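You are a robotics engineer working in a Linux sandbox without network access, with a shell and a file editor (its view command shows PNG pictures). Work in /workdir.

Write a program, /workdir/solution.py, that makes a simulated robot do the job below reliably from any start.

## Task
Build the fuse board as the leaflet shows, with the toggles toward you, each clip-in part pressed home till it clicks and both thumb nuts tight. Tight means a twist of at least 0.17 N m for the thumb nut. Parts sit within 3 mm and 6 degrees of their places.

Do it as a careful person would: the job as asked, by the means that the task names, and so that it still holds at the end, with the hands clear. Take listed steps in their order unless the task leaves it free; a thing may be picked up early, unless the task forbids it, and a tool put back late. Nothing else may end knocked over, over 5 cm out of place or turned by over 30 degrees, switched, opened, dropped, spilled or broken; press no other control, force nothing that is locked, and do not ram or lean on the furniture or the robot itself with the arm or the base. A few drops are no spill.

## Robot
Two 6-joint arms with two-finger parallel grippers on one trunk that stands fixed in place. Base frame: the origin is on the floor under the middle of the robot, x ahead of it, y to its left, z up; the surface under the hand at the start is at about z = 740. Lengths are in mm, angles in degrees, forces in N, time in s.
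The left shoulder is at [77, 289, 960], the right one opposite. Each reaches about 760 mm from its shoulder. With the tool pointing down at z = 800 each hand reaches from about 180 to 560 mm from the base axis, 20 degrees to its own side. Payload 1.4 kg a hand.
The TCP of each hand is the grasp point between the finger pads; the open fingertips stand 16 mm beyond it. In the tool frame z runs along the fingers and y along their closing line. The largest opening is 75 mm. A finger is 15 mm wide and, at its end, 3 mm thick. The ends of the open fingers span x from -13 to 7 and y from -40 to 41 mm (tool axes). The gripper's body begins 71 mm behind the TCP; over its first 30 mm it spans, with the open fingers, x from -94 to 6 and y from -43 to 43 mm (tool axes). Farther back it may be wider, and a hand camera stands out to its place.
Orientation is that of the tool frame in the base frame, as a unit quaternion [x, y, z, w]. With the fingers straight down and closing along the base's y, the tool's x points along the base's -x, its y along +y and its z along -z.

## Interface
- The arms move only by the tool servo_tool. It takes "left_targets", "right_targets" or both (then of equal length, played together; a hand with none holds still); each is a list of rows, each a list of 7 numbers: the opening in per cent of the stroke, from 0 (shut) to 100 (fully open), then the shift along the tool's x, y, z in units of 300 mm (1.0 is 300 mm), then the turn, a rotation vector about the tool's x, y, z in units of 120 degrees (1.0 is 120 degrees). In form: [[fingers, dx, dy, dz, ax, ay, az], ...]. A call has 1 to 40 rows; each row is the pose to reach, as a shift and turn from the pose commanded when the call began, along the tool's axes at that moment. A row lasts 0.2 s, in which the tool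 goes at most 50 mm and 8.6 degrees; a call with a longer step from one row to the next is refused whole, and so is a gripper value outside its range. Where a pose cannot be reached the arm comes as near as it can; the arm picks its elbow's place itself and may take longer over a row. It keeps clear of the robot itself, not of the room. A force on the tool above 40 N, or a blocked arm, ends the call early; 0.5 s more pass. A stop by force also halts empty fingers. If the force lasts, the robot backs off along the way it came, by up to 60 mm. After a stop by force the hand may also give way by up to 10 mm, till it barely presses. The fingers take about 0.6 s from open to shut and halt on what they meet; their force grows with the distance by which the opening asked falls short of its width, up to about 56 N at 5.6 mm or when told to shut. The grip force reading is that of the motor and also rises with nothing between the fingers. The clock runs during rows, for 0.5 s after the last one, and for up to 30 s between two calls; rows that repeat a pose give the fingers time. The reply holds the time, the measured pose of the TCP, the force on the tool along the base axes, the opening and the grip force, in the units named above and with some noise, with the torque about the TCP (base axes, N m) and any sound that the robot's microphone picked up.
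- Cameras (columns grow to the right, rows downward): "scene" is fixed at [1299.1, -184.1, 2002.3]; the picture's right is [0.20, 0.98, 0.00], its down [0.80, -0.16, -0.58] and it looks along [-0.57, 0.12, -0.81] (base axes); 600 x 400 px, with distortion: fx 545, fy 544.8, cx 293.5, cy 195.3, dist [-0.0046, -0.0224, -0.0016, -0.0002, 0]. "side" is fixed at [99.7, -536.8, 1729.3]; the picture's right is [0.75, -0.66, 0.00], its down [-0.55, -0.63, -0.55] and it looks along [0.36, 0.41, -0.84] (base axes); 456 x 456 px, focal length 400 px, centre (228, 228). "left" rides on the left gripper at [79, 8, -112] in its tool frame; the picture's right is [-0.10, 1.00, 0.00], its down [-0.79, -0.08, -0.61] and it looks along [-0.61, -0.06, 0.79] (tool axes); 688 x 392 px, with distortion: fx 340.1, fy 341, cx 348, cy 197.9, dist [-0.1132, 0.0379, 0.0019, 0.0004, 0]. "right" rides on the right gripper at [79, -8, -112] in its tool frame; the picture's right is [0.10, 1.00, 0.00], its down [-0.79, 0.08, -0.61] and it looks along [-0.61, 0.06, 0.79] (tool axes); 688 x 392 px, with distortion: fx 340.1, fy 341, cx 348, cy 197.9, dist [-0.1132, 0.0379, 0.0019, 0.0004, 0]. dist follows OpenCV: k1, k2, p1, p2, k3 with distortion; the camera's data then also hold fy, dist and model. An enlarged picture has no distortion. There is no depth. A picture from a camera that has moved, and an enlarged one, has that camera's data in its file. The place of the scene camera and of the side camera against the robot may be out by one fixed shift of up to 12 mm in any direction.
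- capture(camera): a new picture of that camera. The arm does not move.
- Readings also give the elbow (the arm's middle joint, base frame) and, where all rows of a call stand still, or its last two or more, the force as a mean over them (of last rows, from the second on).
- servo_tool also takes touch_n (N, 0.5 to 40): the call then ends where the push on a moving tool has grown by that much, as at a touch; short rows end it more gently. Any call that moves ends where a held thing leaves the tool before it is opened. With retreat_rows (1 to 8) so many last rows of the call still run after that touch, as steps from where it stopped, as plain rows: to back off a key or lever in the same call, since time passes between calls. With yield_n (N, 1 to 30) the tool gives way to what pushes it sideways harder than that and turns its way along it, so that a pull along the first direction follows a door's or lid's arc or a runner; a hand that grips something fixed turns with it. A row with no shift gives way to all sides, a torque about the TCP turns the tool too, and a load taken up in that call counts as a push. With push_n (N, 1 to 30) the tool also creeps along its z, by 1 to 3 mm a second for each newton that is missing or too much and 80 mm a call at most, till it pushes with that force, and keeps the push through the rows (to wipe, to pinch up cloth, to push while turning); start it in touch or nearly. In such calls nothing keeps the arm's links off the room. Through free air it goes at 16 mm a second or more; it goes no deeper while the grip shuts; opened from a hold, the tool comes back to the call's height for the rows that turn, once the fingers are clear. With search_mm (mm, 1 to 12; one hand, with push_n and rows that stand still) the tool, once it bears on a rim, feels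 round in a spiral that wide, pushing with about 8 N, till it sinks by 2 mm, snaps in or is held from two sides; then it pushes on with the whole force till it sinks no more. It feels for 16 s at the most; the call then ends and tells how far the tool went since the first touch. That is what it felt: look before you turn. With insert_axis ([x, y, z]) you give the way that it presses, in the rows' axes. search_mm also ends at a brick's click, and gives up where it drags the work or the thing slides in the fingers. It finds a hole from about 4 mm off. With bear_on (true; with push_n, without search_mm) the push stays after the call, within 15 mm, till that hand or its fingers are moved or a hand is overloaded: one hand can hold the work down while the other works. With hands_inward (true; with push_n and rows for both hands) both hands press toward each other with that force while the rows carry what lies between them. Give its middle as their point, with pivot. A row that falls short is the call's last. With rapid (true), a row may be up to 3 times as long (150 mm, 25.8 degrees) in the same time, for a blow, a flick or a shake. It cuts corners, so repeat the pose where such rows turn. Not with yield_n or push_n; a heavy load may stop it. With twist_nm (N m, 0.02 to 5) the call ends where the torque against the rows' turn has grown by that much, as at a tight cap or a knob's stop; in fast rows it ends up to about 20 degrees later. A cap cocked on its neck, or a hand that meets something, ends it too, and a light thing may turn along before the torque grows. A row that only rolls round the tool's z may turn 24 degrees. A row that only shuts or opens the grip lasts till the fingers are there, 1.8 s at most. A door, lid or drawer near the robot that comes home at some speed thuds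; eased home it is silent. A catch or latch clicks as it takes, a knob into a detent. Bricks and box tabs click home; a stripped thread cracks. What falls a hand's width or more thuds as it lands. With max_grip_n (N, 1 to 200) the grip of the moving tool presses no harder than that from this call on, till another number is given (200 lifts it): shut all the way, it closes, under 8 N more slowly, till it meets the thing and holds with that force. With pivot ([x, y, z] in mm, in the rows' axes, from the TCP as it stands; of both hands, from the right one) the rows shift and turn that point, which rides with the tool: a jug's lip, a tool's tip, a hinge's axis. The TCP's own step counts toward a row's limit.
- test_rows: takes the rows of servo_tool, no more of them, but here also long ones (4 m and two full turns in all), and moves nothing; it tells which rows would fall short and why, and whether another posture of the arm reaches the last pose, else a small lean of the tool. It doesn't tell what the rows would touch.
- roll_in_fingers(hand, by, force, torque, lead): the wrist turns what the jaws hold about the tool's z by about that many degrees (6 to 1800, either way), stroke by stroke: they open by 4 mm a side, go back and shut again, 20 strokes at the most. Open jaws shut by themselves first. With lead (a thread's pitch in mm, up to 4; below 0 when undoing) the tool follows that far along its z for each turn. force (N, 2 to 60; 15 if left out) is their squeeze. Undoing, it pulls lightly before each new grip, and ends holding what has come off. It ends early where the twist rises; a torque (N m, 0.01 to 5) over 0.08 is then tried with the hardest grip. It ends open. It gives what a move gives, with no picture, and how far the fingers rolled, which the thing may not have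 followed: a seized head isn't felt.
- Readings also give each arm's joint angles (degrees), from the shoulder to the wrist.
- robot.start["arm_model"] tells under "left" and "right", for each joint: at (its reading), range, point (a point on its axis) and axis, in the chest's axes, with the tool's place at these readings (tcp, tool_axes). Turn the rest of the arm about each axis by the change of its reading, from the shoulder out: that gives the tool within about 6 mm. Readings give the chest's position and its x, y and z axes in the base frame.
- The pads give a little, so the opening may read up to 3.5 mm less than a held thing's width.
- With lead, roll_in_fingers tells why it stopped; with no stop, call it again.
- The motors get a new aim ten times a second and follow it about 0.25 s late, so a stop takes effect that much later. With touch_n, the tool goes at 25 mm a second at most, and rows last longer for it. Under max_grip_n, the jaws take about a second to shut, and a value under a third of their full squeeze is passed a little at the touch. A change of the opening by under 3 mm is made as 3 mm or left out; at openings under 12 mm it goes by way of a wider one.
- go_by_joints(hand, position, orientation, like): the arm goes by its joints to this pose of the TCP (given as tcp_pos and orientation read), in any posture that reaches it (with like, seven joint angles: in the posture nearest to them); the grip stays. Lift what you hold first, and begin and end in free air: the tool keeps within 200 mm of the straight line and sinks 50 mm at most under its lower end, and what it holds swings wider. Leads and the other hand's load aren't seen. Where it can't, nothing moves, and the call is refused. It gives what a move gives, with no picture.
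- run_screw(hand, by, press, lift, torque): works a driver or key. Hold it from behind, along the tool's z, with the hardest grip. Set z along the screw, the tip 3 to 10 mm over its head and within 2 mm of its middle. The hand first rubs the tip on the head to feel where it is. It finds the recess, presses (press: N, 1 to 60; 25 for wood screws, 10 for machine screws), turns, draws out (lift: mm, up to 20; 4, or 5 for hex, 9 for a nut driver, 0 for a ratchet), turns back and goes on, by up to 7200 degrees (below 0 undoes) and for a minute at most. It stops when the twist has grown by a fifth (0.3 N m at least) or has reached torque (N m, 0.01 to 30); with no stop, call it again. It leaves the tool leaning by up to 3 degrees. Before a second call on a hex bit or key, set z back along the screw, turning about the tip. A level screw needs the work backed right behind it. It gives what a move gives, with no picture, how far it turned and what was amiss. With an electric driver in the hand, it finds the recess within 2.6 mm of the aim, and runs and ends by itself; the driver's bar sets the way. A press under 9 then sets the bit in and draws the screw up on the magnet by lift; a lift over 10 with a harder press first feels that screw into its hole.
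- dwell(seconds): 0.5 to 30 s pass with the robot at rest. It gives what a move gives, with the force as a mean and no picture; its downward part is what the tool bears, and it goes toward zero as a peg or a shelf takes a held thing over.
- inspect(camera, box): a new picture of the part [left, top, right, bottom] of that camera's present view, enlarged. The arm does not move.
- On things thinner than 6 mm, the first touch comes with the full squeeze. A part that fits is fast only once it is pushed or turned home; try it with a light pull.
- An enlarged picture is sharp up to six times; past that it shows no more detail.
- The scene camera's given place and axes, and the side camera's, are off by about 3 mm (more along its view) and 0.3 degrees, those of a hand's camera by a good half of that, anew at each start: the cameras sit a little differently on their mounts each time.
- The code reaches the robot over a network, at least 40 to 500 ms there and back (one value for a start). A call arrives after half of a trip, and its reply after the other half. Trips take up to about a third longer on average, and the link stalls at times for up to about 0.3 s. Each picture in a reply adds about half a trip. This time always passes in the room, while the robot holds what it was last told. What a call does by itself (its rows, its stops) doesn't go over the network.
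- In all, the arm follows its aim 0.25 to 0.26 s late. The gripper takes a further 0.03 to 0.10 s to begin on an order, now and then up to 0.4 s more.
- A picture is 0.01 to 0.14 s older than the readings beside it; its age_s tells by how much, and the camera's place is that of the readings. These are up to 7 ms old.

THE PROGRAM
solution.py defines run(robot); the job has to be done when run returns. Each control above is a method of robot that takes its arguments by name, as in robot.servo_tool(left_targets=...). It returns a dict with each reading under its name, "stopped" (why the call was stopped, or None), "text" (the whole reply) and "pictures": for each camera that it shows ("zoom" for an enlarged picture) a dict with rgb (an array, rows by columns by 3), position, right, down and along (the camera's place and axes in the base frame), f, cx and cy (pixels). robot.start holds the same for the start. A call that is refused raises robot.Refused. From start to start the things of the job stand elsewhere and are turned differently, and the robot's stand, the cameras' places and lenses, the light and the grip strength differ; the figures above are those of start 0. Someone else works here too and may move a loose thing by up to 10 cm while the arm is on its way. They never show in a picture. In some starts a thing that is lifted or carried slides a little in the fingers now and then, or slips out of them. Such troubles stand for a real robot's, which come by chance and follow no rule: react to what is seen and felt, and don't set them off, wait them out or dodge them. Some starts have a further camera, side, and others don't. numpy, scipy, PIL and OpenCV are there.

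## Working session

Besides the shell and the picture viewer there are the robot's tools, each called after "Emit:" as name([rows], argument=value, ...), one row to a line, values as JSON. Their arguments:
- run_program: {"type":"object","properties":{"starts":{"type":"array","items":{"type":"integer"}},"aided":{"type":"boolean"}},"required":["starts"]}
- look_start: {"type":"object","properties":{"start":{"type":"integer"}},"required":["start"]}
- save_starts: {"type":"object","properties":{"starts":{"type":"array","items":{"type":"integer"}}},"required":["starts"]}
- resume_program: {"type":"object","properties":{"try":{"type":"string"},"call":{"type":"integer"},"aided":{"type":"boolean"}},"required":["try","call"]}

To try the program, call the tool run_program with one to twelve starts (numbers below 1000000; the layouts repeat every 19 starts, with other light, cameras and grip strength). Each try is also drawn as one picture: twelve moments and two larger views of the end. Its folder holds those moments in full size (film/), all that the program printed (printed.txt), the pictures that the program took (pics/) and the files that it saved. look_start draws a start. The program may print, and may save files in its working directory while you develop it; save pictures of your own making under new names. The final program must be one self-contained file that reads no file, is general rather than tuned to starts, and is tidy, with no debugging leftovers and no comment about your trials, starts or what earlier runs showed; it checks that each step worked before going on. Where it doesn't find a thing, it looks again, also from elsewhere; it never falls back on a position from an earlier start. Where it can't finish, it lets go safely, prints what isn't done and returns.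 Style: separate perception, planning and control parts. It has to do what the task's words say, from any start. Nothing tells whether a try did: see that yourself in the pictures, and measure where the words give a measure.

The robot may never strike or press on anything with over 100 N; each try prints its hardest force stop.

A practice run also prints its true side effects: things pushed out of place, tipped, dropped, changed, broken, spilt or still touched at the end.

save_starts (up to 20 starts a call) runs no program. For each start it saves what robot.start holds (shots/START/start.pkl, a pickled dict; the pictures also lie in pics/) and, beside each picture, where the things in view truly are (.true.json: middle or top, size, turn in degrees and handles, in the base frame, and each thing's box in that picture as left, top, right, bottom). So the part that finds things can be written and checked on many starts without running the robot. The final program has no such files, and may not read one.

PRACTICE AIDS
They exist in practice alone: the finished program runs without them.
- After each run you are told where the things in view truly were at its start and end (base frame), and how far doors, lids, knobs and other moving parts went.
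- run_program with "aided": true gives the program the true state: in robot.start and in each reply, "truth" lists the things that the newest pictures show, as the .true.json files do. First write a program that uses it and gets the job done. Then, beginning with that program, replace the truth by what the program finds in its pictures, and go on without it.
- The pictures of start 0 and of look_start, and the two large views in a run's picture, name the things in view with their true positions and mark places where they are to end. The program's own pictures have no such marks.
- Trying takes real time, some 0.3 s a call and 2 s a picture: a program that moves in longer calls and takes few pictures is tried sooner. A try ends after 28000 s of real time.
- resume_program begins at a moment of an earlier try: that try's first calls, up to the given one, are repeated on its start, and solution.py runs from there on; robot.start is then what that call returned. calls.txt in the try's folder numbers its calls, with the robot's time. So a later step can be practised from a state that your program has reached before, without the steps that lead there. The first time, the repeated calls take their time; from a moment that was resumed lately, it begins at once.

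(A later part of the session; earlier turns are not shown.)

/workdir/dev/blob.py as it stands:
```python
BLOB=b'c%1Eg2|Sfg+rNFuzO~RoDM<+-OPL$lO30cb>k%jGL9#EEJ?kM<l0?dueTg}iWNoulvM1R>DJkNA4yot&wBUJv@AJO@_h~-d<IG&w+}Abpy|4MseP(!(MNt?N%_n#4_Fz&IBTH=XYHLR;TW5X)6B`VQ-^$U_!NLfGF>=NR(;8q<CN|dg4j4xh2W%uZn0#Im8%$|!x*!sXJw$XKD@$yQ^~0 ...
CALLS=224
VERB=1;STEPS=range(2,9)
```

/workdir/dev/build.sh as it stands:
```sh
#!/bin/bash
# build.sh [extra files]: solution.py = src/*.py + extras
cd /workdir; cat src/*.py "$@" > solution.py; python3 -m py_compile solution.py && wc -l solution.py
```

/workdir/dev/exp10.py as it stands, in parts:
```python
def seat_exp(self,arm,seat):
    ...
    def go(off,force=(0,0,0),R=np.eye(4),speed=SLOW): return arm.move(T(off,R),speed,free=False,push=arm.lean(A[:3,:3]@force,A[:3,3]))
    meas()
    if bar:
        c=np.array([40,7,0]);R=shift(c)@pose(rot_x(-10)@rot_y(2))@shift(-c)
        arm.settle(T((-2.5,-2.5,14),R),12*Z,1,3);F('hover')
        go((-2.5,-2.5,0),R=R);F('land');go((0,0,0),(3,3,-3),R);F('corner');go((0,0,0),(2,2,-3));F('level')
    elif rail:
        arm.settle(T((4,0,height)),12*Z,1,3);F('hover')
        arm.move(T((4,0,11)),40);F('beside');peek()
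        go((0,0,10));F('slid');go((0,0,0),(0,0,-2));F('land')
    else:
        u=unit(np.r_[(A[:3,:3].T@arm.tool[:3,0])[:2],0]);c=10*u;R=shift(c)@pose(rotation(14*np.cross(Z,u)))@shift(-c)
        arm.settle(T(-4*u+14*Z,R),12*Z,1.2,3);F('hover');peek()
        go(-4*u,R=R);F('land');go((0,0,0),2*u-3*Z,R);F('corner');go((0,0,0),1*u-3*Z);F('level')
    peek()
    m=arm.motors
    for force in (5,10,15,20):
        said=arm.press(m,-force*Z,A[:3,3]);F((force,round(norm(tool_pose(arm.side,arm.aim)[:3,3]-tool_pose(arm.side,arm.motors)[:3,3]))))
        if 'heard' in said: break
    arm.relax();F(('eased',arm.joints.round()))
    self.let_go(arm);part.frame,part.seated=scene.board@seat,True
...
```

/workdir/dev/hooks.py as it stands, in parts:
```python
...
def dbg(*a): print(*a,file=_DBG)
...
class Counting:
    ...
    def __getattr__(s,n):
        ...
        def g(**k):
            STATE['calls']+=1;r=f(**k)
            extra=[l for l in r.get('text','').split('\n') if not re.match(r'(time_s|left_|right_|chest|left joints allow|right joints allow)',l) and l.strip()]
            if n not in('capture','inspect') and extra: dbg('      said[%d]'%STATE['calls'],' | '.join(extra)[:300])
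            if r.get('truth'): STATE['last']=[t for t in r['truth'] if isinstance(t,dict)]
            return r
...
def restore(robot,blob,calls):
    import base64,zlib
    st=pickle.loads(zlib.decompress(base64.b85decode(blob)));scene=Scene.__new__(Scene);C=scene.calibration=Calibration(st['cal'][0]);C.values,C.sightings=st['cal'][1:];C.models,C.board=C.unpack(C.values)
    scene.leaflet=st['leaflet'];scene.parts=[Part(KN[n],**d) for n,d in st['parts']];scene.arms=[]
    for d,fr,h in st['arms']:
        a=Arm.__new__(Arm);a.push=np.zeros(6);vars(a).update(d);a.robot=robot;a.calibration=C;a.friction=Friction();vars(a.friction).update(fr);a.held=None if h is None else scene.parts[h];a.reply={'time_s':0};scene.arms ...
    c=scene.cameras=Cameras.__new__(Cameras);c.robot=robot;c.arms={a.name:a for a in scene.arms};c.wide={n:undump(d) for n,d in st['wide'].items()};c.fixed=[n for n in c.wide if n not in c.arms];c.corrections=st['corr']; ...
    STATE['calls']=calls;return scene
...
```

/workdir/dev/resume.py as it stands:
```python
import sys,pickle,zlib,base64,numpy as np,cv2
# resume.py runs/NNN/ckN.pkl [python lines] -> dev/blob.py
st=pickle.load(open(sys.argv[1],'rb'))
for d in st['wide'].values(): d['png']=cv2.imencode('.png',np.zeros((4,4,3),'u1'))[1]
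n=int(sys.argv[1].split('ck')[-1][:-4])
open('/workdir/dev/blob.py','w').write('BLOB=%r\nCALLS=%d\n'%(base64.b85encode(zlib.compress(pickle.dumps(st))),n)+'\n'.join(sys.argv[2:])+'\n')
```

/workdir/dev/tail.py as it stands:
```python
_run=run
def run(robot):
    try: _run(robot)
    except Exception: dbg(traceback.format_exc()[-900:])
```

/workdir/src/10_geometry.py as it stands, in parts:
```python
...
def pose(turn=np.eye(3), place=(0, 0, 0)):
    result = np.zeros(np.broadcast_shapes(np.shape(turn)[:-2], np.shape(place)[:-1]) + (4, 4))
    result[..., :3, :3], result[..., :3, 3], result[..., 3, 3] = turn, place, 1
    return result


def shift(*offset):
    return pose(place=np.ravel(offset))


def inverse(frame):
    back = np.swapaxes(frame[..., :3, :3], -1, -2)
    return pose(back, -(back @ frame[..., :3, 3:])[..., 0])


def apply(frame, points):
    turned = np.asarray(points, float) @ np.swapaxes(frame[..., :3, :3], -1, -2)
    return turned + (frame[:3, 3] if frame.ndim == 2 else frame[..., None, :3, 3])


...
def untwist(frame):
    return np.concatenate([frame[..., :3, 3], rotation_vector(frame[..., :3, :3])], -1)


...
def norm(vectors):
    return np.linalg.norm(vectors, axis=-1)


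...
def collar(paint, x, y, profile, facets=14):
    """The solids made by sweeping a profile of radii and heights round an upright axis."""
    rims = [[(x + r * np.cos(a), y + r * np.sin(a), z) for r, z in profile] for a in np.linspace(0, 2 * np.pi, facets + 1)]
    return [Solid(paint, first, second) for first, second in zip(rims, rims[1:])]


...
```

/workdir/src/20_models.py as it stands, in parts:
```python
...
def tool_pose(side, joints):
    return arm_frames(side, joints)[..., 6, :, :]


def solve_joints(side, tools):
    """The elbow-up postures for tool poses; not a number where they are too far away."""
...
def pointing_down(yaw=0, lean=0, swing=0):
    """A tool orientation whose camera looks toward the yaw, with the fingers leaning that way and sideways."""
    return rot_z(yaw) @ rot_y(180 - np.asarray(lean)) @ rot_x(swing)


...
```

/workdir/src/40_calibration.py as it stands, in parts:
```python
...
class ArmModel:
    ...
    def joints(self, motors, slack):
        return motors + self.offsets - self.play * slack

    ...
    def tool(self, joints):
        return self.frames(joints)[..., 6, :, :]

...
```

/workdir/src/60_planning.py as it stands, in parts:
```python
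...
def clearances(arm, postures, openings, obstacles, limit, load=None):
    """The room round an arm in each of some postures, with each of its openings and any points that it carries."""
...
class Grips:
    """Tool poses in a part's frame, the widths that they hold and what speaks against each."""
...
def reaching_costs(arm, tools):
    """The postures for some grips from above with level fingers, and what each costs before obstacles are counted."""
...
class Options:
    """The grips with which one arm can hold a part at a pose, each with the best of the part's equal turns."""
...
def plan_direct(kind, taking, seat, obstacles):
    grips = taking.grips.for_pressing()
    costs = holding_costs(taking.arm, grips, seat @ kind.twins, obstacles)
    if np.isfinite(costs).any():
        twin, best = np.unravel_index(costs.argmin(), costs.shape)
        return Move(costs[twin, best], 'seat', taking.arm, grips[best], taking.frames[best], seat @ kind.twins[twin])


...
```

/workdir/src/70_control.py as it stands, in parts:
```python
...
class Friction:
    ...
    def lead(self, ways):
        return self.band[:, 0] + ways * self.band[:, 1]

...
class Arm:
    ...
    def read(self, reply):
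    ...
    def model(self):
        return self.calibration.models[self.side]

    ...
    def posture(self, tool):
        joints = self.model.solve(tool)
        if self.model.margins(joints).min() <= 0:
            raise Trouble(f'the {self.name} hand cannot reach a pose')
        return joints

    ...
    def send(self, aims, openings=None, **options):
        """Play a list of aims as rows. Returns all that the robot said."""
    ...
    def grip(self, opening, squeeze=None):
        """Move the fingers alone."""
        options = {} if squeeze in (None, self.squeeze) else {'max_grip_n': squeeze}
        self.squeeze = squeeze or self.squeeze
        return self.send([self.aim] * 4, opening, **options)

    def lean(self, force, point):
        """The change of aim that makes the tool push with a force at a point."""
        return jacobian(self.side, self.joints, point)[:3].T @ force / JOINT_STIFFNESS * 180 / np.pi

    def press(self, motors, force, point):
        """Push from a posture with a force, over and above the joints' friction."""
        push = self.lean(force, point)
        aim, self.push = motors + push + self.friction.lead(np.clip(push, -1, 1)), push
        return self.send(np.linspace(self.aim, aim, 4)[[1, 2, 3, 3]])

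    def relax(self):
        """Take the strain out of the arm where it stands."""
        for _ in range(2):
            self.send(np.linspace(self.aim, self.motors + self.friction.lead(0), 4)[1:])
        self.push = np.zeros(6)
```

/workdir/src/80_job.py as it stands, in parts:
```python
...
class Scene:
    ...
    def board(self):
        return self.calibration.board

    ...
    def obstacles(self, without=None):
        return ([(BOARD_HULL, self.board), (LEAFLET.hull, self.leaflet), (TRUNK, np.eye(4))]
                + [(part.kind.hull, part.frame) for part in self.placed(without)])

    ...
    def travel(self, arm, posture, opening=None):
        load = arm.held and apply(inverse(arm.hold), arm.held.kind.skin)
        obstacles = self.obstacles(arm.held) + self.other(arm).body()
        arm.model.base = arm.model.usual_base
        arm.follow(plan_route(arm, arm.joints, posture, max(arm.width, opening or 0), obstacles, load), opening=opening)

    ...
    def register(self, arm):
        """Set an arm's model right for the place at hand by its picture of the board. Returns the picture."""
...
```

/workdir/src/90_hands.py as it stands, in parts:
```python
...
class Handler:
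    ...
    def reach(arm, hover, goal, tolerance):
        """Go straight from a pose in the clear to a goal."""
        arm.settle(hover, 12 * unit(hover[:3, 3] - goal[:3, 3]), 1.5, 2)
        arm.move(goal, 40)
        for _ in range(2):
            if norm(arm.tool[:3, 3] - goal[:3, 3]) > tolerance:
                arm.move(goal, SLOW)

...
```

```bash
cd /workdir; cat > dev/exp11.py <<'E'
def run(robot):
    robot=Counting(robot);scene=restore(robot,BLOB,CALLS);H=Handler(scene);arm=scene.arms[0]
    P=apply(scene.board,(*STUDS[0],50))
    T=pose(pointing_down(-30,10),P+12*Z)
    scene.travel(arm,arm.posture(shift(45*Z)@T),35);scene.register(arm);H.reach(arm,shift(45*Z)@T,T,2);arm.grip(0,200)
    def state(t):
        e=untwist(inverse(tool_pose(1,arm.motors))@tool_pose(1,arm.aim));dbg(t,'lead',arm.aim-arm.motors,'d %.0f a %.1f'%(norm(e[:3]),norm(e[3:])),arm.reply['left_ft_force'],arm.tool[:3,3]-T[:3,3])
    def ramp(name,aims):
        arm.relax();dbg('--',name,arm.joints.round())
        m=arm.motors.copy();last=None
        for k,a in enumerate(aims(m)):
            try: arm.send(np.linspace(arm.aim,a,3)[[1,2,2]])
            except Trouble as e:
                e2=untwist(inverse(tool_pose(1,arm.motors))@tool_pose(1,a));dbg(*last);dbg('   STOP at',a-arm.motors,'d %.0f a %.1f'%(norm(e2[:3]),norm(e2[3:])));return
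            e=untwist(inverse(tool_pose(1,arm.motors))@tool_pose(1,arm.aim));last=('   ok',k,arm.aim-arm.motors,'d %.0f a %.1f'%(norm(e[:3]),norm(e[3:])),arm.reply['left_ft_force'],arm.tool[:3,3]-T[:3,3])
        dbg(*last)
    ramp('force down',lambda m:[m+arm.lean(-f*Z,P) for f in range(15,44,3)])
    ramp('J4',lambda m:[m+[0,0,0,d,0,0] for d in range(8,34,2)])
    ramp('J2',lambda m:[m+[0,d,0,0,0,0] for d in np.arange(6,20,1)])
    ramp('J6',lambda m:[m+[0,0,0,0,0,d] for d in np.arange(8,36,4)])
    ramp('shift',lambda m:[solve_joints(1,shift(-d*Z)@tool_pose(1,m)) for d in range(70,200,15)])
    arm.relax()
    for k in range(4):
        try:
            ax=(arm.tool[:3,:3].T@-Z).tolist()
            r=robot.servo_tool(left_targets=[[0,0,0,0,0,0,0]]*12,push_n=30,**({'insert_axis':ax} if k<2 else {}));arm.read(r);dbg('push',r['left_ft_force'],r['stopped'],arm.tool[:3,3]-T[:3,3])
        except robot.Refused as e: dbg('refused',e)
E
python3 dev/resume.py runs/022_start0/ck224.pkl "VERB=1"; dev/build.sh dev/hooks.py dev/exp11.py dev/blob.py dev/tail.py
```

```text
2021 solution.py
```

Emit:
resume_program(try="022_start0", call=224, aided=true)

```text
start 0: the program ran to its end; ended at 529 s after 79 calls; force stops 0; side effects: none; picture: runs/027_start0/film.png
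truly, at the start (base frame, mm): fuse board hood middle [681.0, 383.0, 772.0], turned -62.0 degrees; red toggle main switch middle [704.0, -395.0, 758.0], turned 148.0 degrees; blue toggle safety switch middle [370.0, -521.0, 758.0], turned -96.0 degrees; green toggle breaker middle [506.0, -345.0, 776.0], turned -84.0 degrees; orange toggle breaker middle [446.0, -208.0, 776.0], turned -77.0 degrees; black toggle breaker middle [481.0, -397.0, 776.0], turned -81.0 degrees; black toggle breaker middle [588.0, -390.0, 776.0], turned -90.0 degrees; purple toggle breaker middle [438.0, -269.0, 776.0], turned -67.0 degrees; yellow toggle breaker middle [462.0, -446.0, 776.0], turned -97.0 degrees; end stop middle [600.0, -248.0, 745.0], turned -64.0 degrees; end stop middle [532.0, -199.0, 745.0], turned 172.0 degrees; blue terminal bar middle [273.0, -298.0, 747.0], turned -94.0 degrees; green terminal bar middle [338.0, -160.0, 747.0], turned -74.0 degrees; cable grommet middle [292.0, 272.0, 752.0], turned 15.0 degrees; cable grommet middle [250.0, 376.0, 752.0], turned 55.0 degrees; cable grommet middle [357.0, 4.0, 752.0], turned 35.0 degrees
truly, at the end (base frame, mm): fuse board hood middle [681.0, 383.0, 772.0], turned -62.0 degrees; red toggle main switch middle [704.0, -395.0, 758.0], turned 148.0 degrees; blue toggle safety switch middle [370.0, -521.0, 758.0], turned -96.0 degrees; green toggle breaker middle [506.0, -345.0, 776.0], turned -84.0 degrees; orange toggle breaker middle [446.0, -208.0, 776.0], turned -77.0 degrees; black toggle breaker middle [481.0, -397.0, 776.0], turned -81.0 degrees; black toggle breaker middle [588.0, -390.0, 776.0], turned -90.0 degrees; purple toggle breaker middle [438.0, -269.0, 776.0], turned -67.0 degrees; yellow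 toggle breaker middle [462.0, -446.0, 776.0], turned -97.0 degrees; end stop middle [600.0, -248.0, 745.0], turned -64.0 degrees; end stop middle [532.0, -199.0, 745.0], turned 172.0 degrees; blue terminal bar middle [413.0, 46.0, 769.0], turned -90.0 degrees; green terminal bar middle [413.0, -50.0, 769.0], turned 90.0 degrees; cable grommet middle [292.0, 272.0, 752.0], turned 15.0 degrees; cable grommet middle [250.0, 376.0, 752.0], turned 55.0 degrees; cable grommet middle [357.0, 4.0, 752.0], turned 35.0 degrees
```

```bash
cd /workdir; cut -c1-260 runs/027_start0/dbg.txt
```

```text
      said[225] left hand out of reach, approached as far as the arm can: row 17 (row 17: the arm would meet the other arm; short by 17.0 mm and 2.0 degrees)
    register [-0.3 -0.1 -0.9  0.2 -0.2 -0.1] v001
      said[228] left hand out of reach, approached as far as the arm can: row 5 (row 5: the arm would meet the other arm; short by 31.0 mm and 4.0 degrees)
      said[229] left hand out of reach, approached as far as the arm can: row 4 (row 4: the arm would meet the other arm; short by 13.0 mm and 3.0 degrees)
    settle 2 [-1.1 23.2 -1.  -3.3 -0.3 -2.4]
      said[231] left hand out of reach, approached as far as the arm can: row 7 (row 7: the arm would meet the other arm; short by 4.0 mm and 0.0 degrees)
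      said[233] left hand out of reach, approached as far as the arm can: row 7 (row 7: the arm would meet the other arm; short by 3.0 mm and 0.0 degrees)
    reach [  2.2  27.3 -15.7  -3.7   0.7  -2.5] q [25. 37. 94. 40. 93. -3.]
    grip left (0, 200) 0.0 42.8
-- force down [22. 38. 91. 44. 96. -3.]
   ok 9 [ 7.5  6.8  1.3 -6.6 -4.1  0.2] d 75 a 7.9 [-0.1, -0.3, 1.6] [-28.5 159.  -10.9]
-- J4 [ 10.  42.  96.  53. 114.  -3.]
      said[259] left hand out of reach, approached as far as the arm can: row 1 (row 1: joint 4 at its end (1 is at the shoulder); short by 4.0 mm and 1.0 degrees)
      said[260] left hand out of reach, approached as far as the arm can: row 2 (row 2: joint 4 at its end (1 is at the shoulder); short by 6.0 mm and 1.0 degrees)
      said[261] left hand out of reach, approached as far as the arm can: row 2 (row 2: joint 4 at its end (1 is at the shoulder); short by 6.0 mm and 1.0 degrees)
   ok 12 [ 6.9  3.6  2.2 -0.7 -4.2 -2. ] d 43 a 9.3 [3.7, -0.1, -1.3] [-119.5  253.7  105.4]
-- J2 [ -1.  35.  94.  86. 122.   2.]
   ok 13 [ 7.3  8.7  0.4 -0.2 -3.  -1. ] d 51 a 11.3 [-2.3, -0.9, 1.9] [-140.4  309.9   85.1]
-- J6 [-13.  38.  94.  85. 126.   5.]
   ok 6 [ 6.8  6.   1.  -0.2 -1.6  0.9] d 45 a 8.3 [0.0, 0.5, -1.8] [-145.5  347.7  120.4]
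-- shift [-23.  26.  92.  83. 128.  36.]
   ok 8 [ 7.2  9.   2.  -1.4 -0.2  1.4] d 67 a 10.6 [0.2, 0.0, 2.0] [-140.6  409.1    3.1]
push [0.2, 0.3, 2.4] None [-109.8  456.1  -11.1]
push [-0.8, -8.5, 23.9] None [-110.5  457.2  -46.5]
push [0.6, -12.6, 31.0] None [-110.2  458.3  -47.4]
push [1.4, -13.8, 30.3] None [-110.1  458.6  -47.6]
```

```bash
cd /workdir; sed -i 's/arm=scene.arms\[0\]$/arm=scene.arms[0];scene.park(scene.arms[1])/' dev/exp11.py; dev/build.sh dev/hooks.py dev/exp11.py dev/blob.py dev/tail.py
```

```text
2021 solution.py
```

Emit:
resume_program(try="022_start0", call=224, aided=true)

```text
start 0: the program ran to its end; ended at 519 s after 68 calls; force stops 0; side effects: none; picture: runs/028_start0/film.png
truly, at the start (base frame, mm): fuse board hood middle [681.0, 383.0, 772.0], turned -62.0 degrees; red toggle main switch middle [704.0, -395.0, 758.0], turned 148.0 degrees; blue toggle safety switch middle [370.0, -521.0, 758.0], turned -96.0 degrees; green toggle breaker middle [506.0, -345.0, 776.0], turned -84.0 degrees; orange toggle breaker middle [446.0, -208.0, 776.0], turned -77.0 degrees; black toggle breaker middle [481.0, -397.0, 776.0], turned -81.0 degrees; black toggle breaker middle [588.0, -390.0, 776.0], turned -90.0 degrees; purple toggle breaker middle [438.0, -269.0, 776.0], turned -67.0 degrees; yellow toggle breaker middle [462.0, -446.0, 776.0], turned -97.0 degrees; end stop middle [600.0, -248.0, 745.0], turned -64.0 degrees; end stop middle [532.0, -199.0, 745.0], turned 172.0 degrees; blue terminal bar middle [273.0, -298.0, 747.0], turned -94.0 degrees; green terminal bar middle [338.0, -160.0, 747.0], turned -74.0 degrees; cable grommet middle [292.0, 272.0, 752.0], turned 15.0 degrees; cable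 grommet middle [250.0, 376.0, 752.0], turned 55.0 degrees; cable grommet middle [357.0, 4.0, 752.0], turned 35.0 degrees
truly, at the end (base frame, mm): fuse board hood middle [681.0, 383.0, 772.0], turned -62.0 degrees; red toggle main switch middle [704.0, -395.0, 758.0], turned 148.0 degrees; blue toggle safety switch middle [370.0, -521.0, 758.0], turned -96.0 degrees; green toggle breaker middle [506.0, -345.0, 776.0], turned -84.0 degrees; orange toggle breaker middle [446.0, -208.0, 776.0], turned -77.0 degrees; black toggle breaker middle [481.0, -397.0, 776.0], turned -81.0 degrees; black toggle breaker middle [588.0, -390.0, 776.0], turned -90.0 degrees; purple toggle breaker middle [438.0, -269.0, 776.0], turned -67.0 degrees; yellow toggle breaker middle [462.0, -446.0, 776.0], turned -97.0 degrees; end stop middle [600.0, -248.0, 745.0], turned -64.0 degrees; end stop middle [532.0, -199.0, 745.0], turned 172.0 degrees; blue terminal bar middle [413.0, 46.0, 769.0], turned -90.0 degrees; green terminal bar middle [413.0, -50.0, 769.0], turned 90.0 degrees; cable grommet middle [292.0, 272.0, 752.0], turned 15.0 degrees; cable grommet middle [250.0, 376.0, 752.0], turned 55.0 degrees; cable grommet middle [357.0, 4.0, 752.0], turned 35.0 degrees
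```

```bash
cd /workdir; cut -c1-260 runs/028_start0/dbg.txt
```

```text
    register [-0.1 -0.4 -0.2  0.  -0.1 -0. ] v001
    settle 2 [ 0.4 -0.1  2.7  0.2  0.2 -0.1]
    reach [-0.5 -0.9  0.5  0.   0.1  0. ] q [27. 39. 94. 37. 89. -3.]
    grip left (0, 200) 15.9 56.7
-- force down [27. 39. 94. 37. 89. -3.]
   ok 9 [-0.  10.3  6.2  0.4  0.1  0.1] d 113 a 16.9 [3.1, -1.2, 36.3] [ -5.8   2.1 -10.3]
-- J4 [27. 39. 94. 37. 89. -3.]
      said[262] stops so far: 1 | stopped in row 3 (left hand): the arm was blocked (hand on something outside); the commanded pose is now the measured one
   ok 11 [ 0.1 -0.5  0.9 27.5  0.   0.3] d 120 a 28.0 [8.0, -4.2, -15.9] [-5.   1.7  0.7]
   STOP at [-0.  -0.5  0.9 30.5  0.   0.1] d 133 a 30.9
      said[263] stops so far: 1
      said[264] stops so far: 1
-- J2 [27. 39. 93. 39. 89. -3.]
      said[265] stops so far: 1
      said[266] stops so far: 1
      said[267] stops so far: 1
      said[268] stops so far: 1
      said[269] stops so far: 1
      said[270] stops so far: 1
      said[271] stops so far: 1
      said[272] stops so far: 1
      said[273] stops so far: 2 | stopped in row 3 (left hand): the arm was blocked (hand on something outside); the commanded pose is now the measured one
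   ok 7 [ 0.   9.8  3.1 -3.2  0.1  0.1] d 85 a 9.8 [-5.2, 2.6, 31.1] [-2.5  0.2 -8.7]
   STOP at [-0.  11.6  3.8 -4.1  0.1  0.1] d 101 a 11.4
      said[274] stops so far: 2
      said[275] stops so far: 2
-- J6 [27. 42. 89. 43. 89. -3.]
      said[276] stops so far: 2
      said[277] stops so far: 2
      said[278] stops so far: 2
      said[279] stops so far: 2
      said[280] stops so far: 2
      said[281] stops so far: 2
      said[282] stops so far: 2
   ok 6 [ 1.2  0.   0.1 -0.1 -2.9  7.8] d 23 a 7.3 [2.9, 8.0, 4.9] [ 0.9 -5.5 -1.4]
      said[283] stops so far: 2
      said[284] stops so far: 2
-- shift [26. 42. 89. 43. 92. 21.]
      said[285] stops so far: 2
      said[286] stops so far: 3 | stopped in row 3 (left hand): the arm was blocked (hand on something outside); the commanded pose is now the measured one
   ok 0 [  0.1   7.2   3.1 -10.9   0.   -0. ] d 62 a 0.6 [-3.3, 1.9, 32.1] [ 0.7 -2.4 -8.1]
   STOP at [  0.1  10.4   3.2 -13.6   0.1   0. ] d 85 a 0.1
      said[287] stops so far: 3
      said[288] stops so far: 3
      said[289] stops so far: 3
push [-5.0, 4.5, 28.2] None [ 2.1 -2.8 -3.8]
      said[290] stops so far: 3
push [-7.6, 4.3, 30.4] None [ 1.4 -2.4 -6.5]
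      said[291] stops so far: 3
push [-7.4, 5.2, 30.2] None [ 1.3 -2.3 -7.2]
      said[292] stops so far: 3
push [-7.0, 5.3, 30.6] None [ 1.3 -2.3 -7.4]
```

```bash
cd /workdir; cat > dev/off.py <<'E'
exec(open('/workdir/dev/tools.py').read())
import base64,zlib
_cwd=os.getcwd();os.makedirs('/tmp/off',exist_ok=True);os.chdir('/tmp/off');exec(open('/workdir/dev/hooks.py').read());os.chdir(_cwd)
def ck(path):
    return restore(None,base64.b85encode(zlib.compress(open(path,'rb').read())),0)
E
python3 - <<'E'
exec(open('/workdir/dev/off.py').read())
for f,i,fs in (('runs/026_start0/ck277.pkl',3,(10,15)),('runs/024_start0/ck236.pkl',2,(20,25))):
    sc=ck(f);a=sc.arms[0];p=a.held
    tk=[Options(a,Grips(a.hold[None],np.array([a.width+1]),np.zeros(1)),p.frame[None],np.zeros((1,1)))]
    m=plan_direct(GROMMET,tk[0],sc.board@ASSEMBLY[i][1],sc.obstacles(p))
    q=a.posture(m.goal@a.hold);a.motors=q-a.model.offsets;print(q)
    for F in fs:
        l=a.lean(-F*Z,m.goal[:3,3]);l=l+a.friction.lead(np.clip(l,-1,1));e=untwist(inverse(tool_pose(1,a.motors))@tool_pose(1,a.motors+l));print(F,l,norm(e[:3]),norm(e[3:]))
E
```

```text
Traceback (most recent call last):
  File "<stdin>", line 6, in <module>
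AttributeError: 'NoneType' object has no attribute 'goal'
```

```bash
cd /workdir; python3 - <<'E'
exec(open('/workdir/dev/off.py').read())
for f,i,fs in (('runs/026_start0/ck277.pkl',3,(10,15)),('runs/024_start0/ck236.pkl',2,(20,25))):
    sc=ck(f);a=sc.arms[0];p=a.held
    G=sc.board@ASSEMBLY[i][1]@GROMMET.twins
    Q,c=reaching_costs(a,G@a.hold);k=c.argmin();print(c.round(1), a.hold[:3,3],clearances(a,Q[[k]],[a.width],sc.obstacles(p),6))
    q=Q[k];a.motors=q-a.model.offsets;print(q)
    for F in fs:
        l=a.lean(-F*Z,G[0,:3,3]);l=l+a.friction.lead(np.clip(l,-1,1));e=untwist(inverse(tool_pose(1,a.motors))@tool_pose(1,a.motors+l));print(F,l,norm(e[:3]),norm(e[3:]))
E
```

```text
[inf 1.3 0.6 0.3 0.3 0.4 0.7 1.6 inf inf inf inf inf inf inf inf inf inf inf inf inf inf inf inf] [-5.8  0.1 23.1] [0.3]
[31.3 60.5 62.5 28.  90.6  1.5]
10 [0.  4.6 3.3 6.2 0.2 0.1] 89.59516889390123 14.146763661019051
15 [0.  6.6 4.5 8.7 0.2 0.1] 124.2200058327557 19.869500223757978
[inf inf inf inf inf inf inf inf inf inf inf inf 2.  0.9 0.5 0.3 0.2 0.2 0.4 0.7 1.4 4.4 inf inf] [ 7.4 -0.3 26.8] [3.9]
[25.5 59.1 62.7 36.3 88.2 -3.8]
20 [-0.1  8.7  5.3  8.   0.4  0.1] 138.0837317147357 22.0924143751302
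25 [-0.1 10.6  6.4  9.8  0.5  0.1] 165.65211624640688 26.839548289722533
```

```bash
cd /workdir; python3 - <<'E'
s=open('dev/exp11.py').read()
s=s.replace("def ramp(name,aims):","def ramp(name,aims,rows):").replace("[[1,2,2]]","[rows]")
s=s.replace("dbg('   STOP at',a-arm.motors,","dbg('   STOP at',k,str(e)[:18],a-m0,").replace("            try: arm.send(","            m0=arm.motors\n            try: arm.send(").replace("last=None","last=('none',)")
i=s.index("    ramp('force down'")
s=s[:i]+'''    L=[1]+[2]*10
    ramp('force long',lambda m:[m+arm.lean(-f*Z,P) for f in range(14,44,3)],L)
    ramp('J4 long',lambda m:[m+[0,0,0,d,0,0] for d in range(6,34,3)],L)
    ramp('both long',lambda m:[m+arm.lean(-f*Z,P)+[0,0,0,f/3,0,0] for f in range(14,44,3)],L)
    ramp('both short',lambda m:[m+arm.lean(-f*Z,P)+[0,0,0,f/3,0,0] for f in range(14,48,4)],[1,2])
    ramp('J4 short',lambda m:[m+[0,0,0,d,0,0] for d in range(18,45,4)],[1,2])
    ramp('both big',lambda m:[m+arm.lean(-f*Z,P)+[0,0,0,f/3,0,0] for f in range(12,48,12)],[1,2,2])
    arm.relax()
'''
open('dev/exp11.py','w').write(s)
s=open('dev/hooks.py').read()
s=s.replace("(time_s|left_|","(time_s|stops so far|left_|")
open('dev/hooks.py','w').write(s)
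E
dev/build.sh dev/hooks.py dev/exp11.py dev/blob.py dev/tail.py
```

```text
2019 solution.py
```

Emit:
resume_program(try="022_start0", call=224, aided=true)

```text
start 0: the program ran to its end; ended at 546 s after 63 calls; force stops 0; side effects: none; picture: runs/029_start0/film.png
truly, at the start (base frame, mm): fuse board hood middle [681.0, 383.0, 772.0], turned -62.0 degrees; red toggle main switch middle [704.0, -395.0, 758.0], turned 148.0 degrees; blue toggle safety switch middle [370.0, -521.0, 758.0], turned -96.0 degrees; green toggle breaker middle [506.0, -345.0, 776.0], turned -84.0 degrees; orange toggle breaker middle [446.0, -208.0, 776.0], turned -77.0 degrees; black toggle breaker middle [481.0, -397.0, 776.0], turned -81.0 degrees; black toggle breaker middle [588.0, -390.0, 776.0], turned -90.0 degrees; purple toggle breaker middle [438.0, -269.0, 776.0], turned -67.0 degrees; yellow toggle breaker middle [462.0, -446.0, 776.0], turned -97.0 degrees; end stop middle [600.0, -248.0, 745.0], turned -64.0 degrees; end stop middle [532.0, -199.0, 745.0], turned 172.0 degrees; blue terminal bar middle [273.0, -298.0, 747.0], turned -94.0 degrees; green terminal bar middle [338.0, -160.0, 747.0], turned -74.0 degrees; cable grommet middle [292.0, 272.0, 752.0], turned 15.0 degrees; cable grommet middle [250.0, 376.0, 752.0], turned 55.0 degrees; cable grommet middle [357.0, 4.0, 752.0], turned 35.0 degrees
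truly, at the end (base frame, mm): fuse board hood middle [681.0, 383.0, 772.0], turned -62.0 degrees; red toggle main switch middle [704.0, -395.0, 758.0], turned 148.0 degrees; blue toggle safety switch middle [370.0, -521.0, 758.0], turned -96.0 degrees; green toggle breaker middle [506.0, -345.0, 776.0], turned -84.0 degrees; orange toggle breaker middle [446.0, -208.0, 776.0], turned -77.0 degrees; black toggle breaker middle [481.0, -397.0, 776.0], turned -81.0 degrees; black toggle breaker middle [588.0, -390.0, 776.0], turned -90.0 degrees; purple toggle breaker middle [438.0, -269.0, 776.0], turned -67.0 degrees; yellow toggle breaker middle [462.0, -446.0, 776.0], turned -97.0 degrees; end stop middle [600.0, -248.0, 745.0], turned -64.0 degrees; end stop middle [532.0, -199.0, 745.0], turned 172.0 degrees; blue terminal bar middle [413.0, 46.0, 769.0], turned -90.0 degrees; green terminal bar middle [413.0, -50.0, 769.0], turned 90.0 degrees; cable grommet middle [292.0, 272.0, 752.0], turned 15.0 degrees; cable grommet middle [250.0, 376.0, 752.0], turned 55.0 degrees; cable grommet middle [357.0, 4.0, 752.0], turned 35.0 degrees
```

```bash
cd /workdir; cut -c1-260 runs/029_start0/dbg.txt
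```

```text
    register [-0.2 -0.3 -0.5 -0.1 -0.1 -0.1] v001
    settle 1 [-0.4  0.7  0.6  0.   0.1  0.1]
    reach [ 1.3 -0.4  0.9 -0.   0.   0.1] q [27. 39. 95. 37. 89. -3.]
    grip left (0, 200) 15.9 55.6
-- force long [27. 39. 95. 37. 89. -2.]
      said[244] stopped in row 5 (left hand): the arm was blocked (hand on something outside); the commanded pose is now the measured one
   ok 8 [-0.   9.3  5.6  0.9  0.2  0. ] d 104 a 15.8 [1.8, -1.6, 33.2] [ -6.5   2.9 -11. ]
   STOP at 9 stopped in row 5 ( [-0.  10.1  6.1  0.9  0.2  0. ] d 123 a 18.6
-- J4 long [27. 39. 95. 37. 89. -2.]
      said[253] stopped in row 11 (left hand): the arm was blocked (hand on something outside); the commanded pose is now the measured one
   ok 5 [ 0.  -0.4  0.7 19.  -0.   0.2] d 84 a 19.4 [4.1, -2.0, -6.5] [-4.8  2.1 -1.2]
   STOP at 6 stopped in row 11  [ 0.  -0.4  0.7 22.  -0.   0.2] d 100 a 23.1
-- both long [27. 39. 94. 38. 89. -3.]
   ok 9 [-0.  10.   6.2 13.   0.2  0.1] d 139 a 29.2 [4.9, -3.3, 27.8] [ -9.    4.3 -11.1]
-- both short [27. 39. 94. 38. 89. -3.]
      said[276] stopped in row 2 (left hand): the arm was blocked (hand on something outside); the commanded pose is now the measured one
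   ok 7 [ 0.1 10.3  6.3 13.3  0.3  0.1] d 141 a 29.8 [5.3, -1.9, 29.2] [ -9.2   4.1 -11.2]
   STOP at 8 stopped in row 2 ( [ 0.1 11.4  6.9 14.6  0.3  0.1] d 165 a 34.9
-- J4 short [27. 40. 94. 38. 89. -3.]
      said[280] stopped in row 2 (left hand): the arm was blocked (hand on something outside); the commanded pose is now the measured one
   ok 0 [-0.  -0.1  0.3 16.6  0.   0.1] d 72 a 16.8 [4.4, -1.4, -6.3] [-4.8  1.7 -1.6]
   STOP at 1 stopped in row 2 ( [-0.  -0.1  0.3 20.6  0.   0.1] d 91 a 21.0
-- both big [27. 40. 93. 39. 89. -3.]
   ok 2 [ 0.1  8.8  5.2 10.8  0.1  0. ] d 120 a 24.8 [5.2, -2.6, 25.5] [ -8.5   3.7 -10.2]
```

```bash
cd /workdir
python3 - <<'E'
s=open('dev/exp10.py').read()
s=s.replace("""    for force in (5,10,15,20):
        said=arm.press(m,-force*Z,A[:3,3]);""","""    for force in (5,9,13,17,21,25,29):
        push=arm.lean(-force*Z,A[:3,3]);aim=m+push+arm.friction.lead(np.clip(push,-1,1));arm.push=push
        said=arm.send(np.linspace(arm.aim,aim,3)[1:]);""")
open('dev/exp10.py','w').write(s)
E
python3 dev/resume.py runs/022_start0/ck224.pkl "VERB=1;STEPS=range(5,10)"; dev/build.sh dev/hooks.py dev/exp10.py dev/blob.py dev/tail.py
```

```text
2073 solution.py
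```

Emit:
resume_program(try="022_start0", call=224, aided=true)

```text
start 0: the program ran to its end; ended at 539 s after 63 calls; force stops 0; side effects: fuse stop2 is still touched; picture: runs/030_start0/film.png
truly, at the start (base frame, mm): fuse board hood middle [681.0, 383.0, 772.0], turned -62.0 degrees; red toggle main switch middle [704.0, -395.0, 758.0], turned 148.0 degrees; blue toggle safety switch middle [370.0, -521.0, 758.0], turned -96.0 degrees; green toggle breaker middle [506.0, -345.0, 776.0], turned -84.0 degrees; orange toggle breaker middle [446.0, -208.0, 776.0], turned -77.0 degrees; black toggle breaker middle [481.0, -397.0, 776.0], turned -81.0 degrees; black toggle breaker middle [588.0, -390.0, 776.0], turned -90.0 degrees; purple toggle breaker middle [438.0, -269.0, 776.0], turned -67.0 degrees; yellow toggle breaker middle [462.0, -446.0, 776.0], turned -97.0 degrees; end stop middle [600.0, -248.0, 745.0], turned -64.0 degrees; end stop middle [532.0, -199.0, 745.0], turned 172.0 degrees; blue terminal bar middle [273.0, -298.0, 747.0], turned -94.0 degrees; green terminal bar middle [338.0, -160.0, 747.0], turned -74.0 degrees; cable grommet middle [292.0, 272.0, 752.0], turned 15.0 degrees; cable grommet middle [250.0, 376.0, 752.0], turned 55.0 degrees; cable grommet middle [357.0, 4.0, 752.0], turned 35.0 degrees
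truly, at the end (base frame, mm): fuse board hood middle [681.0, 383.0, 772.0], turned -62.0 degrees; red toggle main switch middle [704.0, -395.0, 758.0], turned 148.0 degrees; blue toggle safety switch middle [370.0, -521.0, 758.0], turned -96.0 degrees; green toggle breaker middle [506.0, -345.0, 776.0], turned -84.0 degrees; orange toggle breaker middle [446.0, -208.0, 776.0], turned -77.0 degrees; black toggle breaker middle [481.0, -397.0, 776.0], turned -81.0 degrees; black toggle breaker middle [588.0, -390.0, 776.0], turned -90.0 degrees; purple toggle breaker middle [438.0, -269.0, 776.0], turned -67.0 degrees; yellow toggle breaker middle [462.0, -446.0, 776.0], turned -97.0 degrees; end stop middle [600.0, -248.0, 745.0], turned -64.0 degrees; end stop middle [485.0, 91.0, 777.0], turned -90.0 degrees; blue terminal bar middle [413.0, 46.0, 769.0], turned -90.0 degrees; green terminal bar middle [413.0, -50.0, 769.0], turned 90.0 degrees; cable grommet middle [292.0, 272.0, 752.0], turned 15.0 degrees; cable grommet middle [250.0, 376.0, 752.0], turned 55.0 degrees; cable grommet middle [357.0, 4.0, 752.0], turned 35.0 degrees
```

```bash
cd /workdir; cut -c1-200 runs/030_start0/dbg.txt | grep -v "settle\|grip l\|grip r"
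```

```text
CHECKPOINT 224 t 0
STEP 5 end stop
MOVE end stop right set down 5.9 grip [-14.7   0.   16.8] [1.  0.  0.1] [ 0.1  0.  -1. ] 48.0 goal [ 270.3 -162.7  744.9]
      match right 0.45 n271 [-0.1 -1.5 -1.5 -0.   0.  -0.6] v001
      match right 0.68 n230 [ 5.6 -2.4 -1.  -0.  -0.1 -0.1] v002
the end stop lies otherwise than was thought
MOVE end stop right set down 6.0 grip [-14.9  -5.   21. ] [1. 0. 0.] [ 0. -1.  0.] 30.0 goal [ 249.  -549.7  744.9]
      match right 0.59 n218 [-1.7 -0.9 -0.6 -0.  -0.1 -0.2] v003
      match right 0.41 n216 [-7.7 -0.3 -1.1 -0.   0.  -0.2] v004
    reach [-0.4 -0.2  0.4  0.  -0.1 -0.1] q [  7.  54.  78.  48.  90. 105.]
      match right 0.64 n355 [ 0.7 -0.2 -0.4  0.5  0.9  0.1] v005
    refit [ 0.  -0.   0.4  0.3  0.8  0.1] TRUE-est [1.4 2.8 1.8] tilt 90 yaw -19.0
      match right 0.63 n352 [ 0.6 -0.1 -0.8  0.2  0.5 -0. ] v006
    refit [-0.1 -0.   0.   0.1  0.4 -0. ] TRUE-est [ 1.1  3.1 -1. ] tilt 91 yaw -170.0
      match right 0.63 n231 [-2.   1.6  1.4  0.1  0.1 -0. ] v007
      match right 0.44 n233 [-4.7 -3.9  0.5 -0.   0.   0.1] v008
MOVE end stop right seat 3.1 grip [-13.6   0.   32.2] [ 0.8  0.  -0.6] [-0.6  0.  -0.8] 48.0 goal [485.2  95.4 758.5]
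      match right 0.52 n239 [-1.6  1.5  0.1  0.4 -0.2 -0.4] v009
      match right 0.39 n239 [-4.5 -3.5 -0.7  0.2 -0.1 -0.6] v010
    reach [ 0.2 -0.1 -0.5  0.1 -0.1  0. ] q [-77.  61.  83.  66.  66.  37.]
      match right 0.72 n448 [ 0.3 -0.4  0.1 -0.   4.7  0.3] v011
    refit [-0.2 -0.2  0.3  0.   3.4  0.2] TRUE-est [ 3.5  0.6 -2.3] tilt 90 yaw 128.0
CHECKPOINT 257 t 432.5
      match right 0.74 n444 [-0.1 -0.1  0.1  0.   1.6 -0. ] v012
    refit [-0.1 -0.1  0.   0.   1.1 -0. ] TRUE-est [-2.2 -0.7 -0.1] tilt 4 yaw -89.0
    register [-0.3  1.2  0.2 -0.1 -0.   0. ] v013
      match right 0.73 n446 [-0.1 -0.   0.1 -0.   0.5 -0. ] v014
      match scene 0.65 n105 [ 1.   0.  -0.8  0.3 -5.9  0.2] v015
      match side 0.00 n0 [-0. -0.  0. -0.  0.  0.] v016
    refit [ 0.9 -0.  -0.7  0.1 -2.3 -0. ] TRUE-est [-0.1 -0.4  0.5] tilt 4 yaw -89.0
    hover [ 4.   0.5 40.8  0.2  0.1  0.2] [0.6, -1.4, 2.2] 46.9
    beside [ 4.3 -0.1 11.3 -0.2  0.1 -0.1] [-0.2, -0.8, 1.7] 46.9
    register [ 0.7 -1.4  0.1  0.1  0.2  0.1] v017
      match right 0.73 n453 [-0.3 -0.   0.2 -0.1  1.3  0.1] v018
      match scene 0.57 n76 [  1.3  -0.3   0.4   0.1 -12.5   0. ] v019
      match side 0.00 n0 [ 0.  0.  0.  0. -0. -0.] v020
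    refit [ 1.  -0.1 -0.7 -0.  -2.9 -0.1] TRUE-est [-0.7 -0.8 -0.3] tilt 3 yaw -90.0
    seen [ 4.7  0.4 10.8 -0.2  2.9 -0. ] [-0.2, -0.8, 1.7] 46.9
    slid [ 0.7 -0.8  9.2 -0.3  0.1  0.1] [-4.7, -3.0, 1.2] 46.9
    land [ 2.4 -1.3 -0.5 -0.6 -0.6 -0.3] [-0.8, -1.5, 5.8] 46.9
    register [-0.7 -2.  -0.5  0.2  0.1  0. ] v021
      match right 0.54 n355 [-0.8  0.   0.6  0.8  3.6  0.8] v022
      match scene 0.45 n103 [ 0.5 -0.  -0.4 -0.1 -0.5  0. ] v023
      match side 0.00 n0 [ 0.  0.  0.  0. -0. -0.] v024
    refit [ 0.2 -0.  -0.4  0.2  0.   0.3] TRUE-est [-0.5 -0.9 -0.1] tilt 2 yaw -90.0
    seen [ 3.7  0.1  0.6 -0.8 -0.7 -0.7] [-0.8, -1.5, 5.8] 46.9
    (5, 66) [ 3.7 -1.  -1.9 -0.8 -0.9 -0.5] [1.0, -0.3, 8.3] 46.9
    (9, 96) [ 4.2 -1.7 -3.5 -1.  -1.  -0.5] [1.6, -0.4, 14.6] 46.9
    (13, 125) [ 5.2 -3.2 -5.7 -1.3 -1.3 -0.6] [1.9, 0.1, 17.0] 46.9
      said[287] stopped in row 2 (right hand): the arm was blocked; the commanded pose is now the measured one
Traceback (most recent call last):
  File "solution.py", line 2072, in run
    try: _run(robot)
         ~~~~^^^^^^^
  File "solution.py", line 2059, in run
    try: install(scene,H,kind,seat);break
         ~~~~~~~^^^^^^^^^^^^^^^^^^^
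  File "solution.py", line 2046, in install
    checkpoint(scene);H.seat(m.arm,inverse(scene.board)@m.goal);v=scene.register(m.arm)
                      ~~~~~~^^^^^^^^^^^^^^^^^^^^^^^^^^^^^^^^^^^
  File "solution.py", line 2022, in seat_exp
    said=arm.send(np.linspace(arm.aim,aim,3)[1:]);F((force,round(norm(tool_pose(arm.side,arm.aim)[:3,3]-tool_pose(arm.side,arm.motors)[:3,3]))))
  File "solution.py", line 1470, in send
    raise Trouble(self.reply['stopped'])
<run_path>.Trouble: stopped in row 2 (right hand): the arm was blocked; the commanded pose is now the measured one
```

```bash
cd /workdir; python3 - <<'E'
s=open('dev/exp10.py').read()
s=s.replace("go((0,0,10));F('slid');go((0,0,0),(0,0,-2));F('land')","go((2,0,10));F('slid');go((1,0,0),(0,0,-2));F('land');go((0,0,0),(-4,0,-1));F('snug')")
s=s.replace("""push=arm.lean(-force*Z,A[:3,3]);""","""push=arm.lean(A[:3,:3]@(-2*rail,0,-force),A[:3,3]);""").replace("said=arm.send(np.linspace(arm.aim,aim,3)[1:]);","said=arm.send(np.linspace(arm.aim,aim,3)[1:],yield_n=30);")
s=s.replace("arm.relax();F(('eased',arm.joints.round()))","arm.relax();F(('eased',arm.joints.round(),arm.aim-arm.motors))")
open('dev/exp10.py','w').write(s)
s=open('src/60_planning.py').read()
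print('x')
E
grep -n "holder=\[a" dev/exp10.py | head -2
python3 dev/resume.py runs/030_start0/ck257.pkl "VERB=1;STEPS=range(5,9)"; dev/build.sh dev/hooks.py dev/exp10.py dev/blob.py dev/tail.py
```

```text
x
43:        holder=[a for a in scene.arms if a.held];ms=[]
2073 solution.py
```

Emit:
resume_program(try="030_start0", call=257, aided=true)

```text
start 0: the program ran to its end; ended at 780 s after 174 calls; force stops 0; side effects: fuse rcd is still touched; picture: runs/031_start0/film.png
truly, at the start (base frame, mm): fuse board hood middle [681.0, 383.0, 772.0], turned -62.0 degrees; red toggle main switch middle [704.0, -395.0, 758.0], turned 148.0 degrees; blue toggle safety switch middle [370.0, -521.0, 758.0], turned -96.0 degrees; green toggle breaker middle [506.0, -345.0, 776.0], turned -84.0 degrees; orange toggle breaker middle [446.0, -208.0, 776.0], turned -77.0 degrees; black toggle breaker middle [481.0, -397.0, 776.0], turned -81.0 degrees; black toggle breaker middle [588.0, -390.0, 776.0], turned -90.0 degrees; purple toggle breaker middle [438.0, -269.0, 776.0], turned -67.0 degrees; yellow toggle breaker middle [462.0, -446.0, 776.0], turned -97.0 degrees; end stop middle [600.0, -248.0, 745.0], turned -64.0 degrees; end stop middle [532.0, -199.0, 745.0], turned 172.0 degrees; blue terminal bar middle [273.0, -298.0, 747.0], turned -94.0 degrees; green terminal bar middle [338.0, -160.0, 747.0], turned -74.0 degrees; cable grommet middle [292.0, 272.0, 752.0], turned 15.0 degrees; cable grommet middle [250.0, 376.0, 752.0], turned 55.0 degrees; cable grommet middle [357.0, 4.0, 752.0], turned 35.0 degrees
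truly, at the end (base frame, mm): fuse board hood middle [681.0, 383.0, 772.0], turned -62.0 degrees; red toggle main switch middle [485.0, 72.0, 796.0], turned -90.0 degrees; blue toggle safety switch middle [485.0, 36.0, 797.0], turned -90.0 degrees; green toggle breaker middle [506.0, -345.0, 776.0], turned -84.0 degrees; orange toggle breaker middle [446.0, -208.0, 776.0], turned -77.0 degrees; black toggle breaker middle [481.0, -397.0, 776.0], turned -81.0 degrees; black toggle breaker middle [588.0, -390.0, 776.0], turned -90.0 degrees; purple toggle breaker middle [438.0, -269.0, 776.0], turned -67.0 degrees; yellow toggle breaker middle [462.0, -446.0, 776.0], turned -97.0 degrees; end stop middle [600.0, -248.0, 745.0], turned -64.0 degrees; end stop middle [485.0, 96.0, 777.0], turned -90.0 degrees; blue terminal bar middle [413.0, 46.0, 769.0], turned -90.0 degrees; green terminal bar middle [413.0, -50.0, 769.0], turned 90.0 degrees; cable grommet middle [292.0, 272.0, 752.0], turned 15.0 degrees; cable grommet middle [250.0, 376.0, 752.0], turned 55.0 degrees; cable grommet middle [357.0, 4.0, 752.0], turned 35.0 degrees
```

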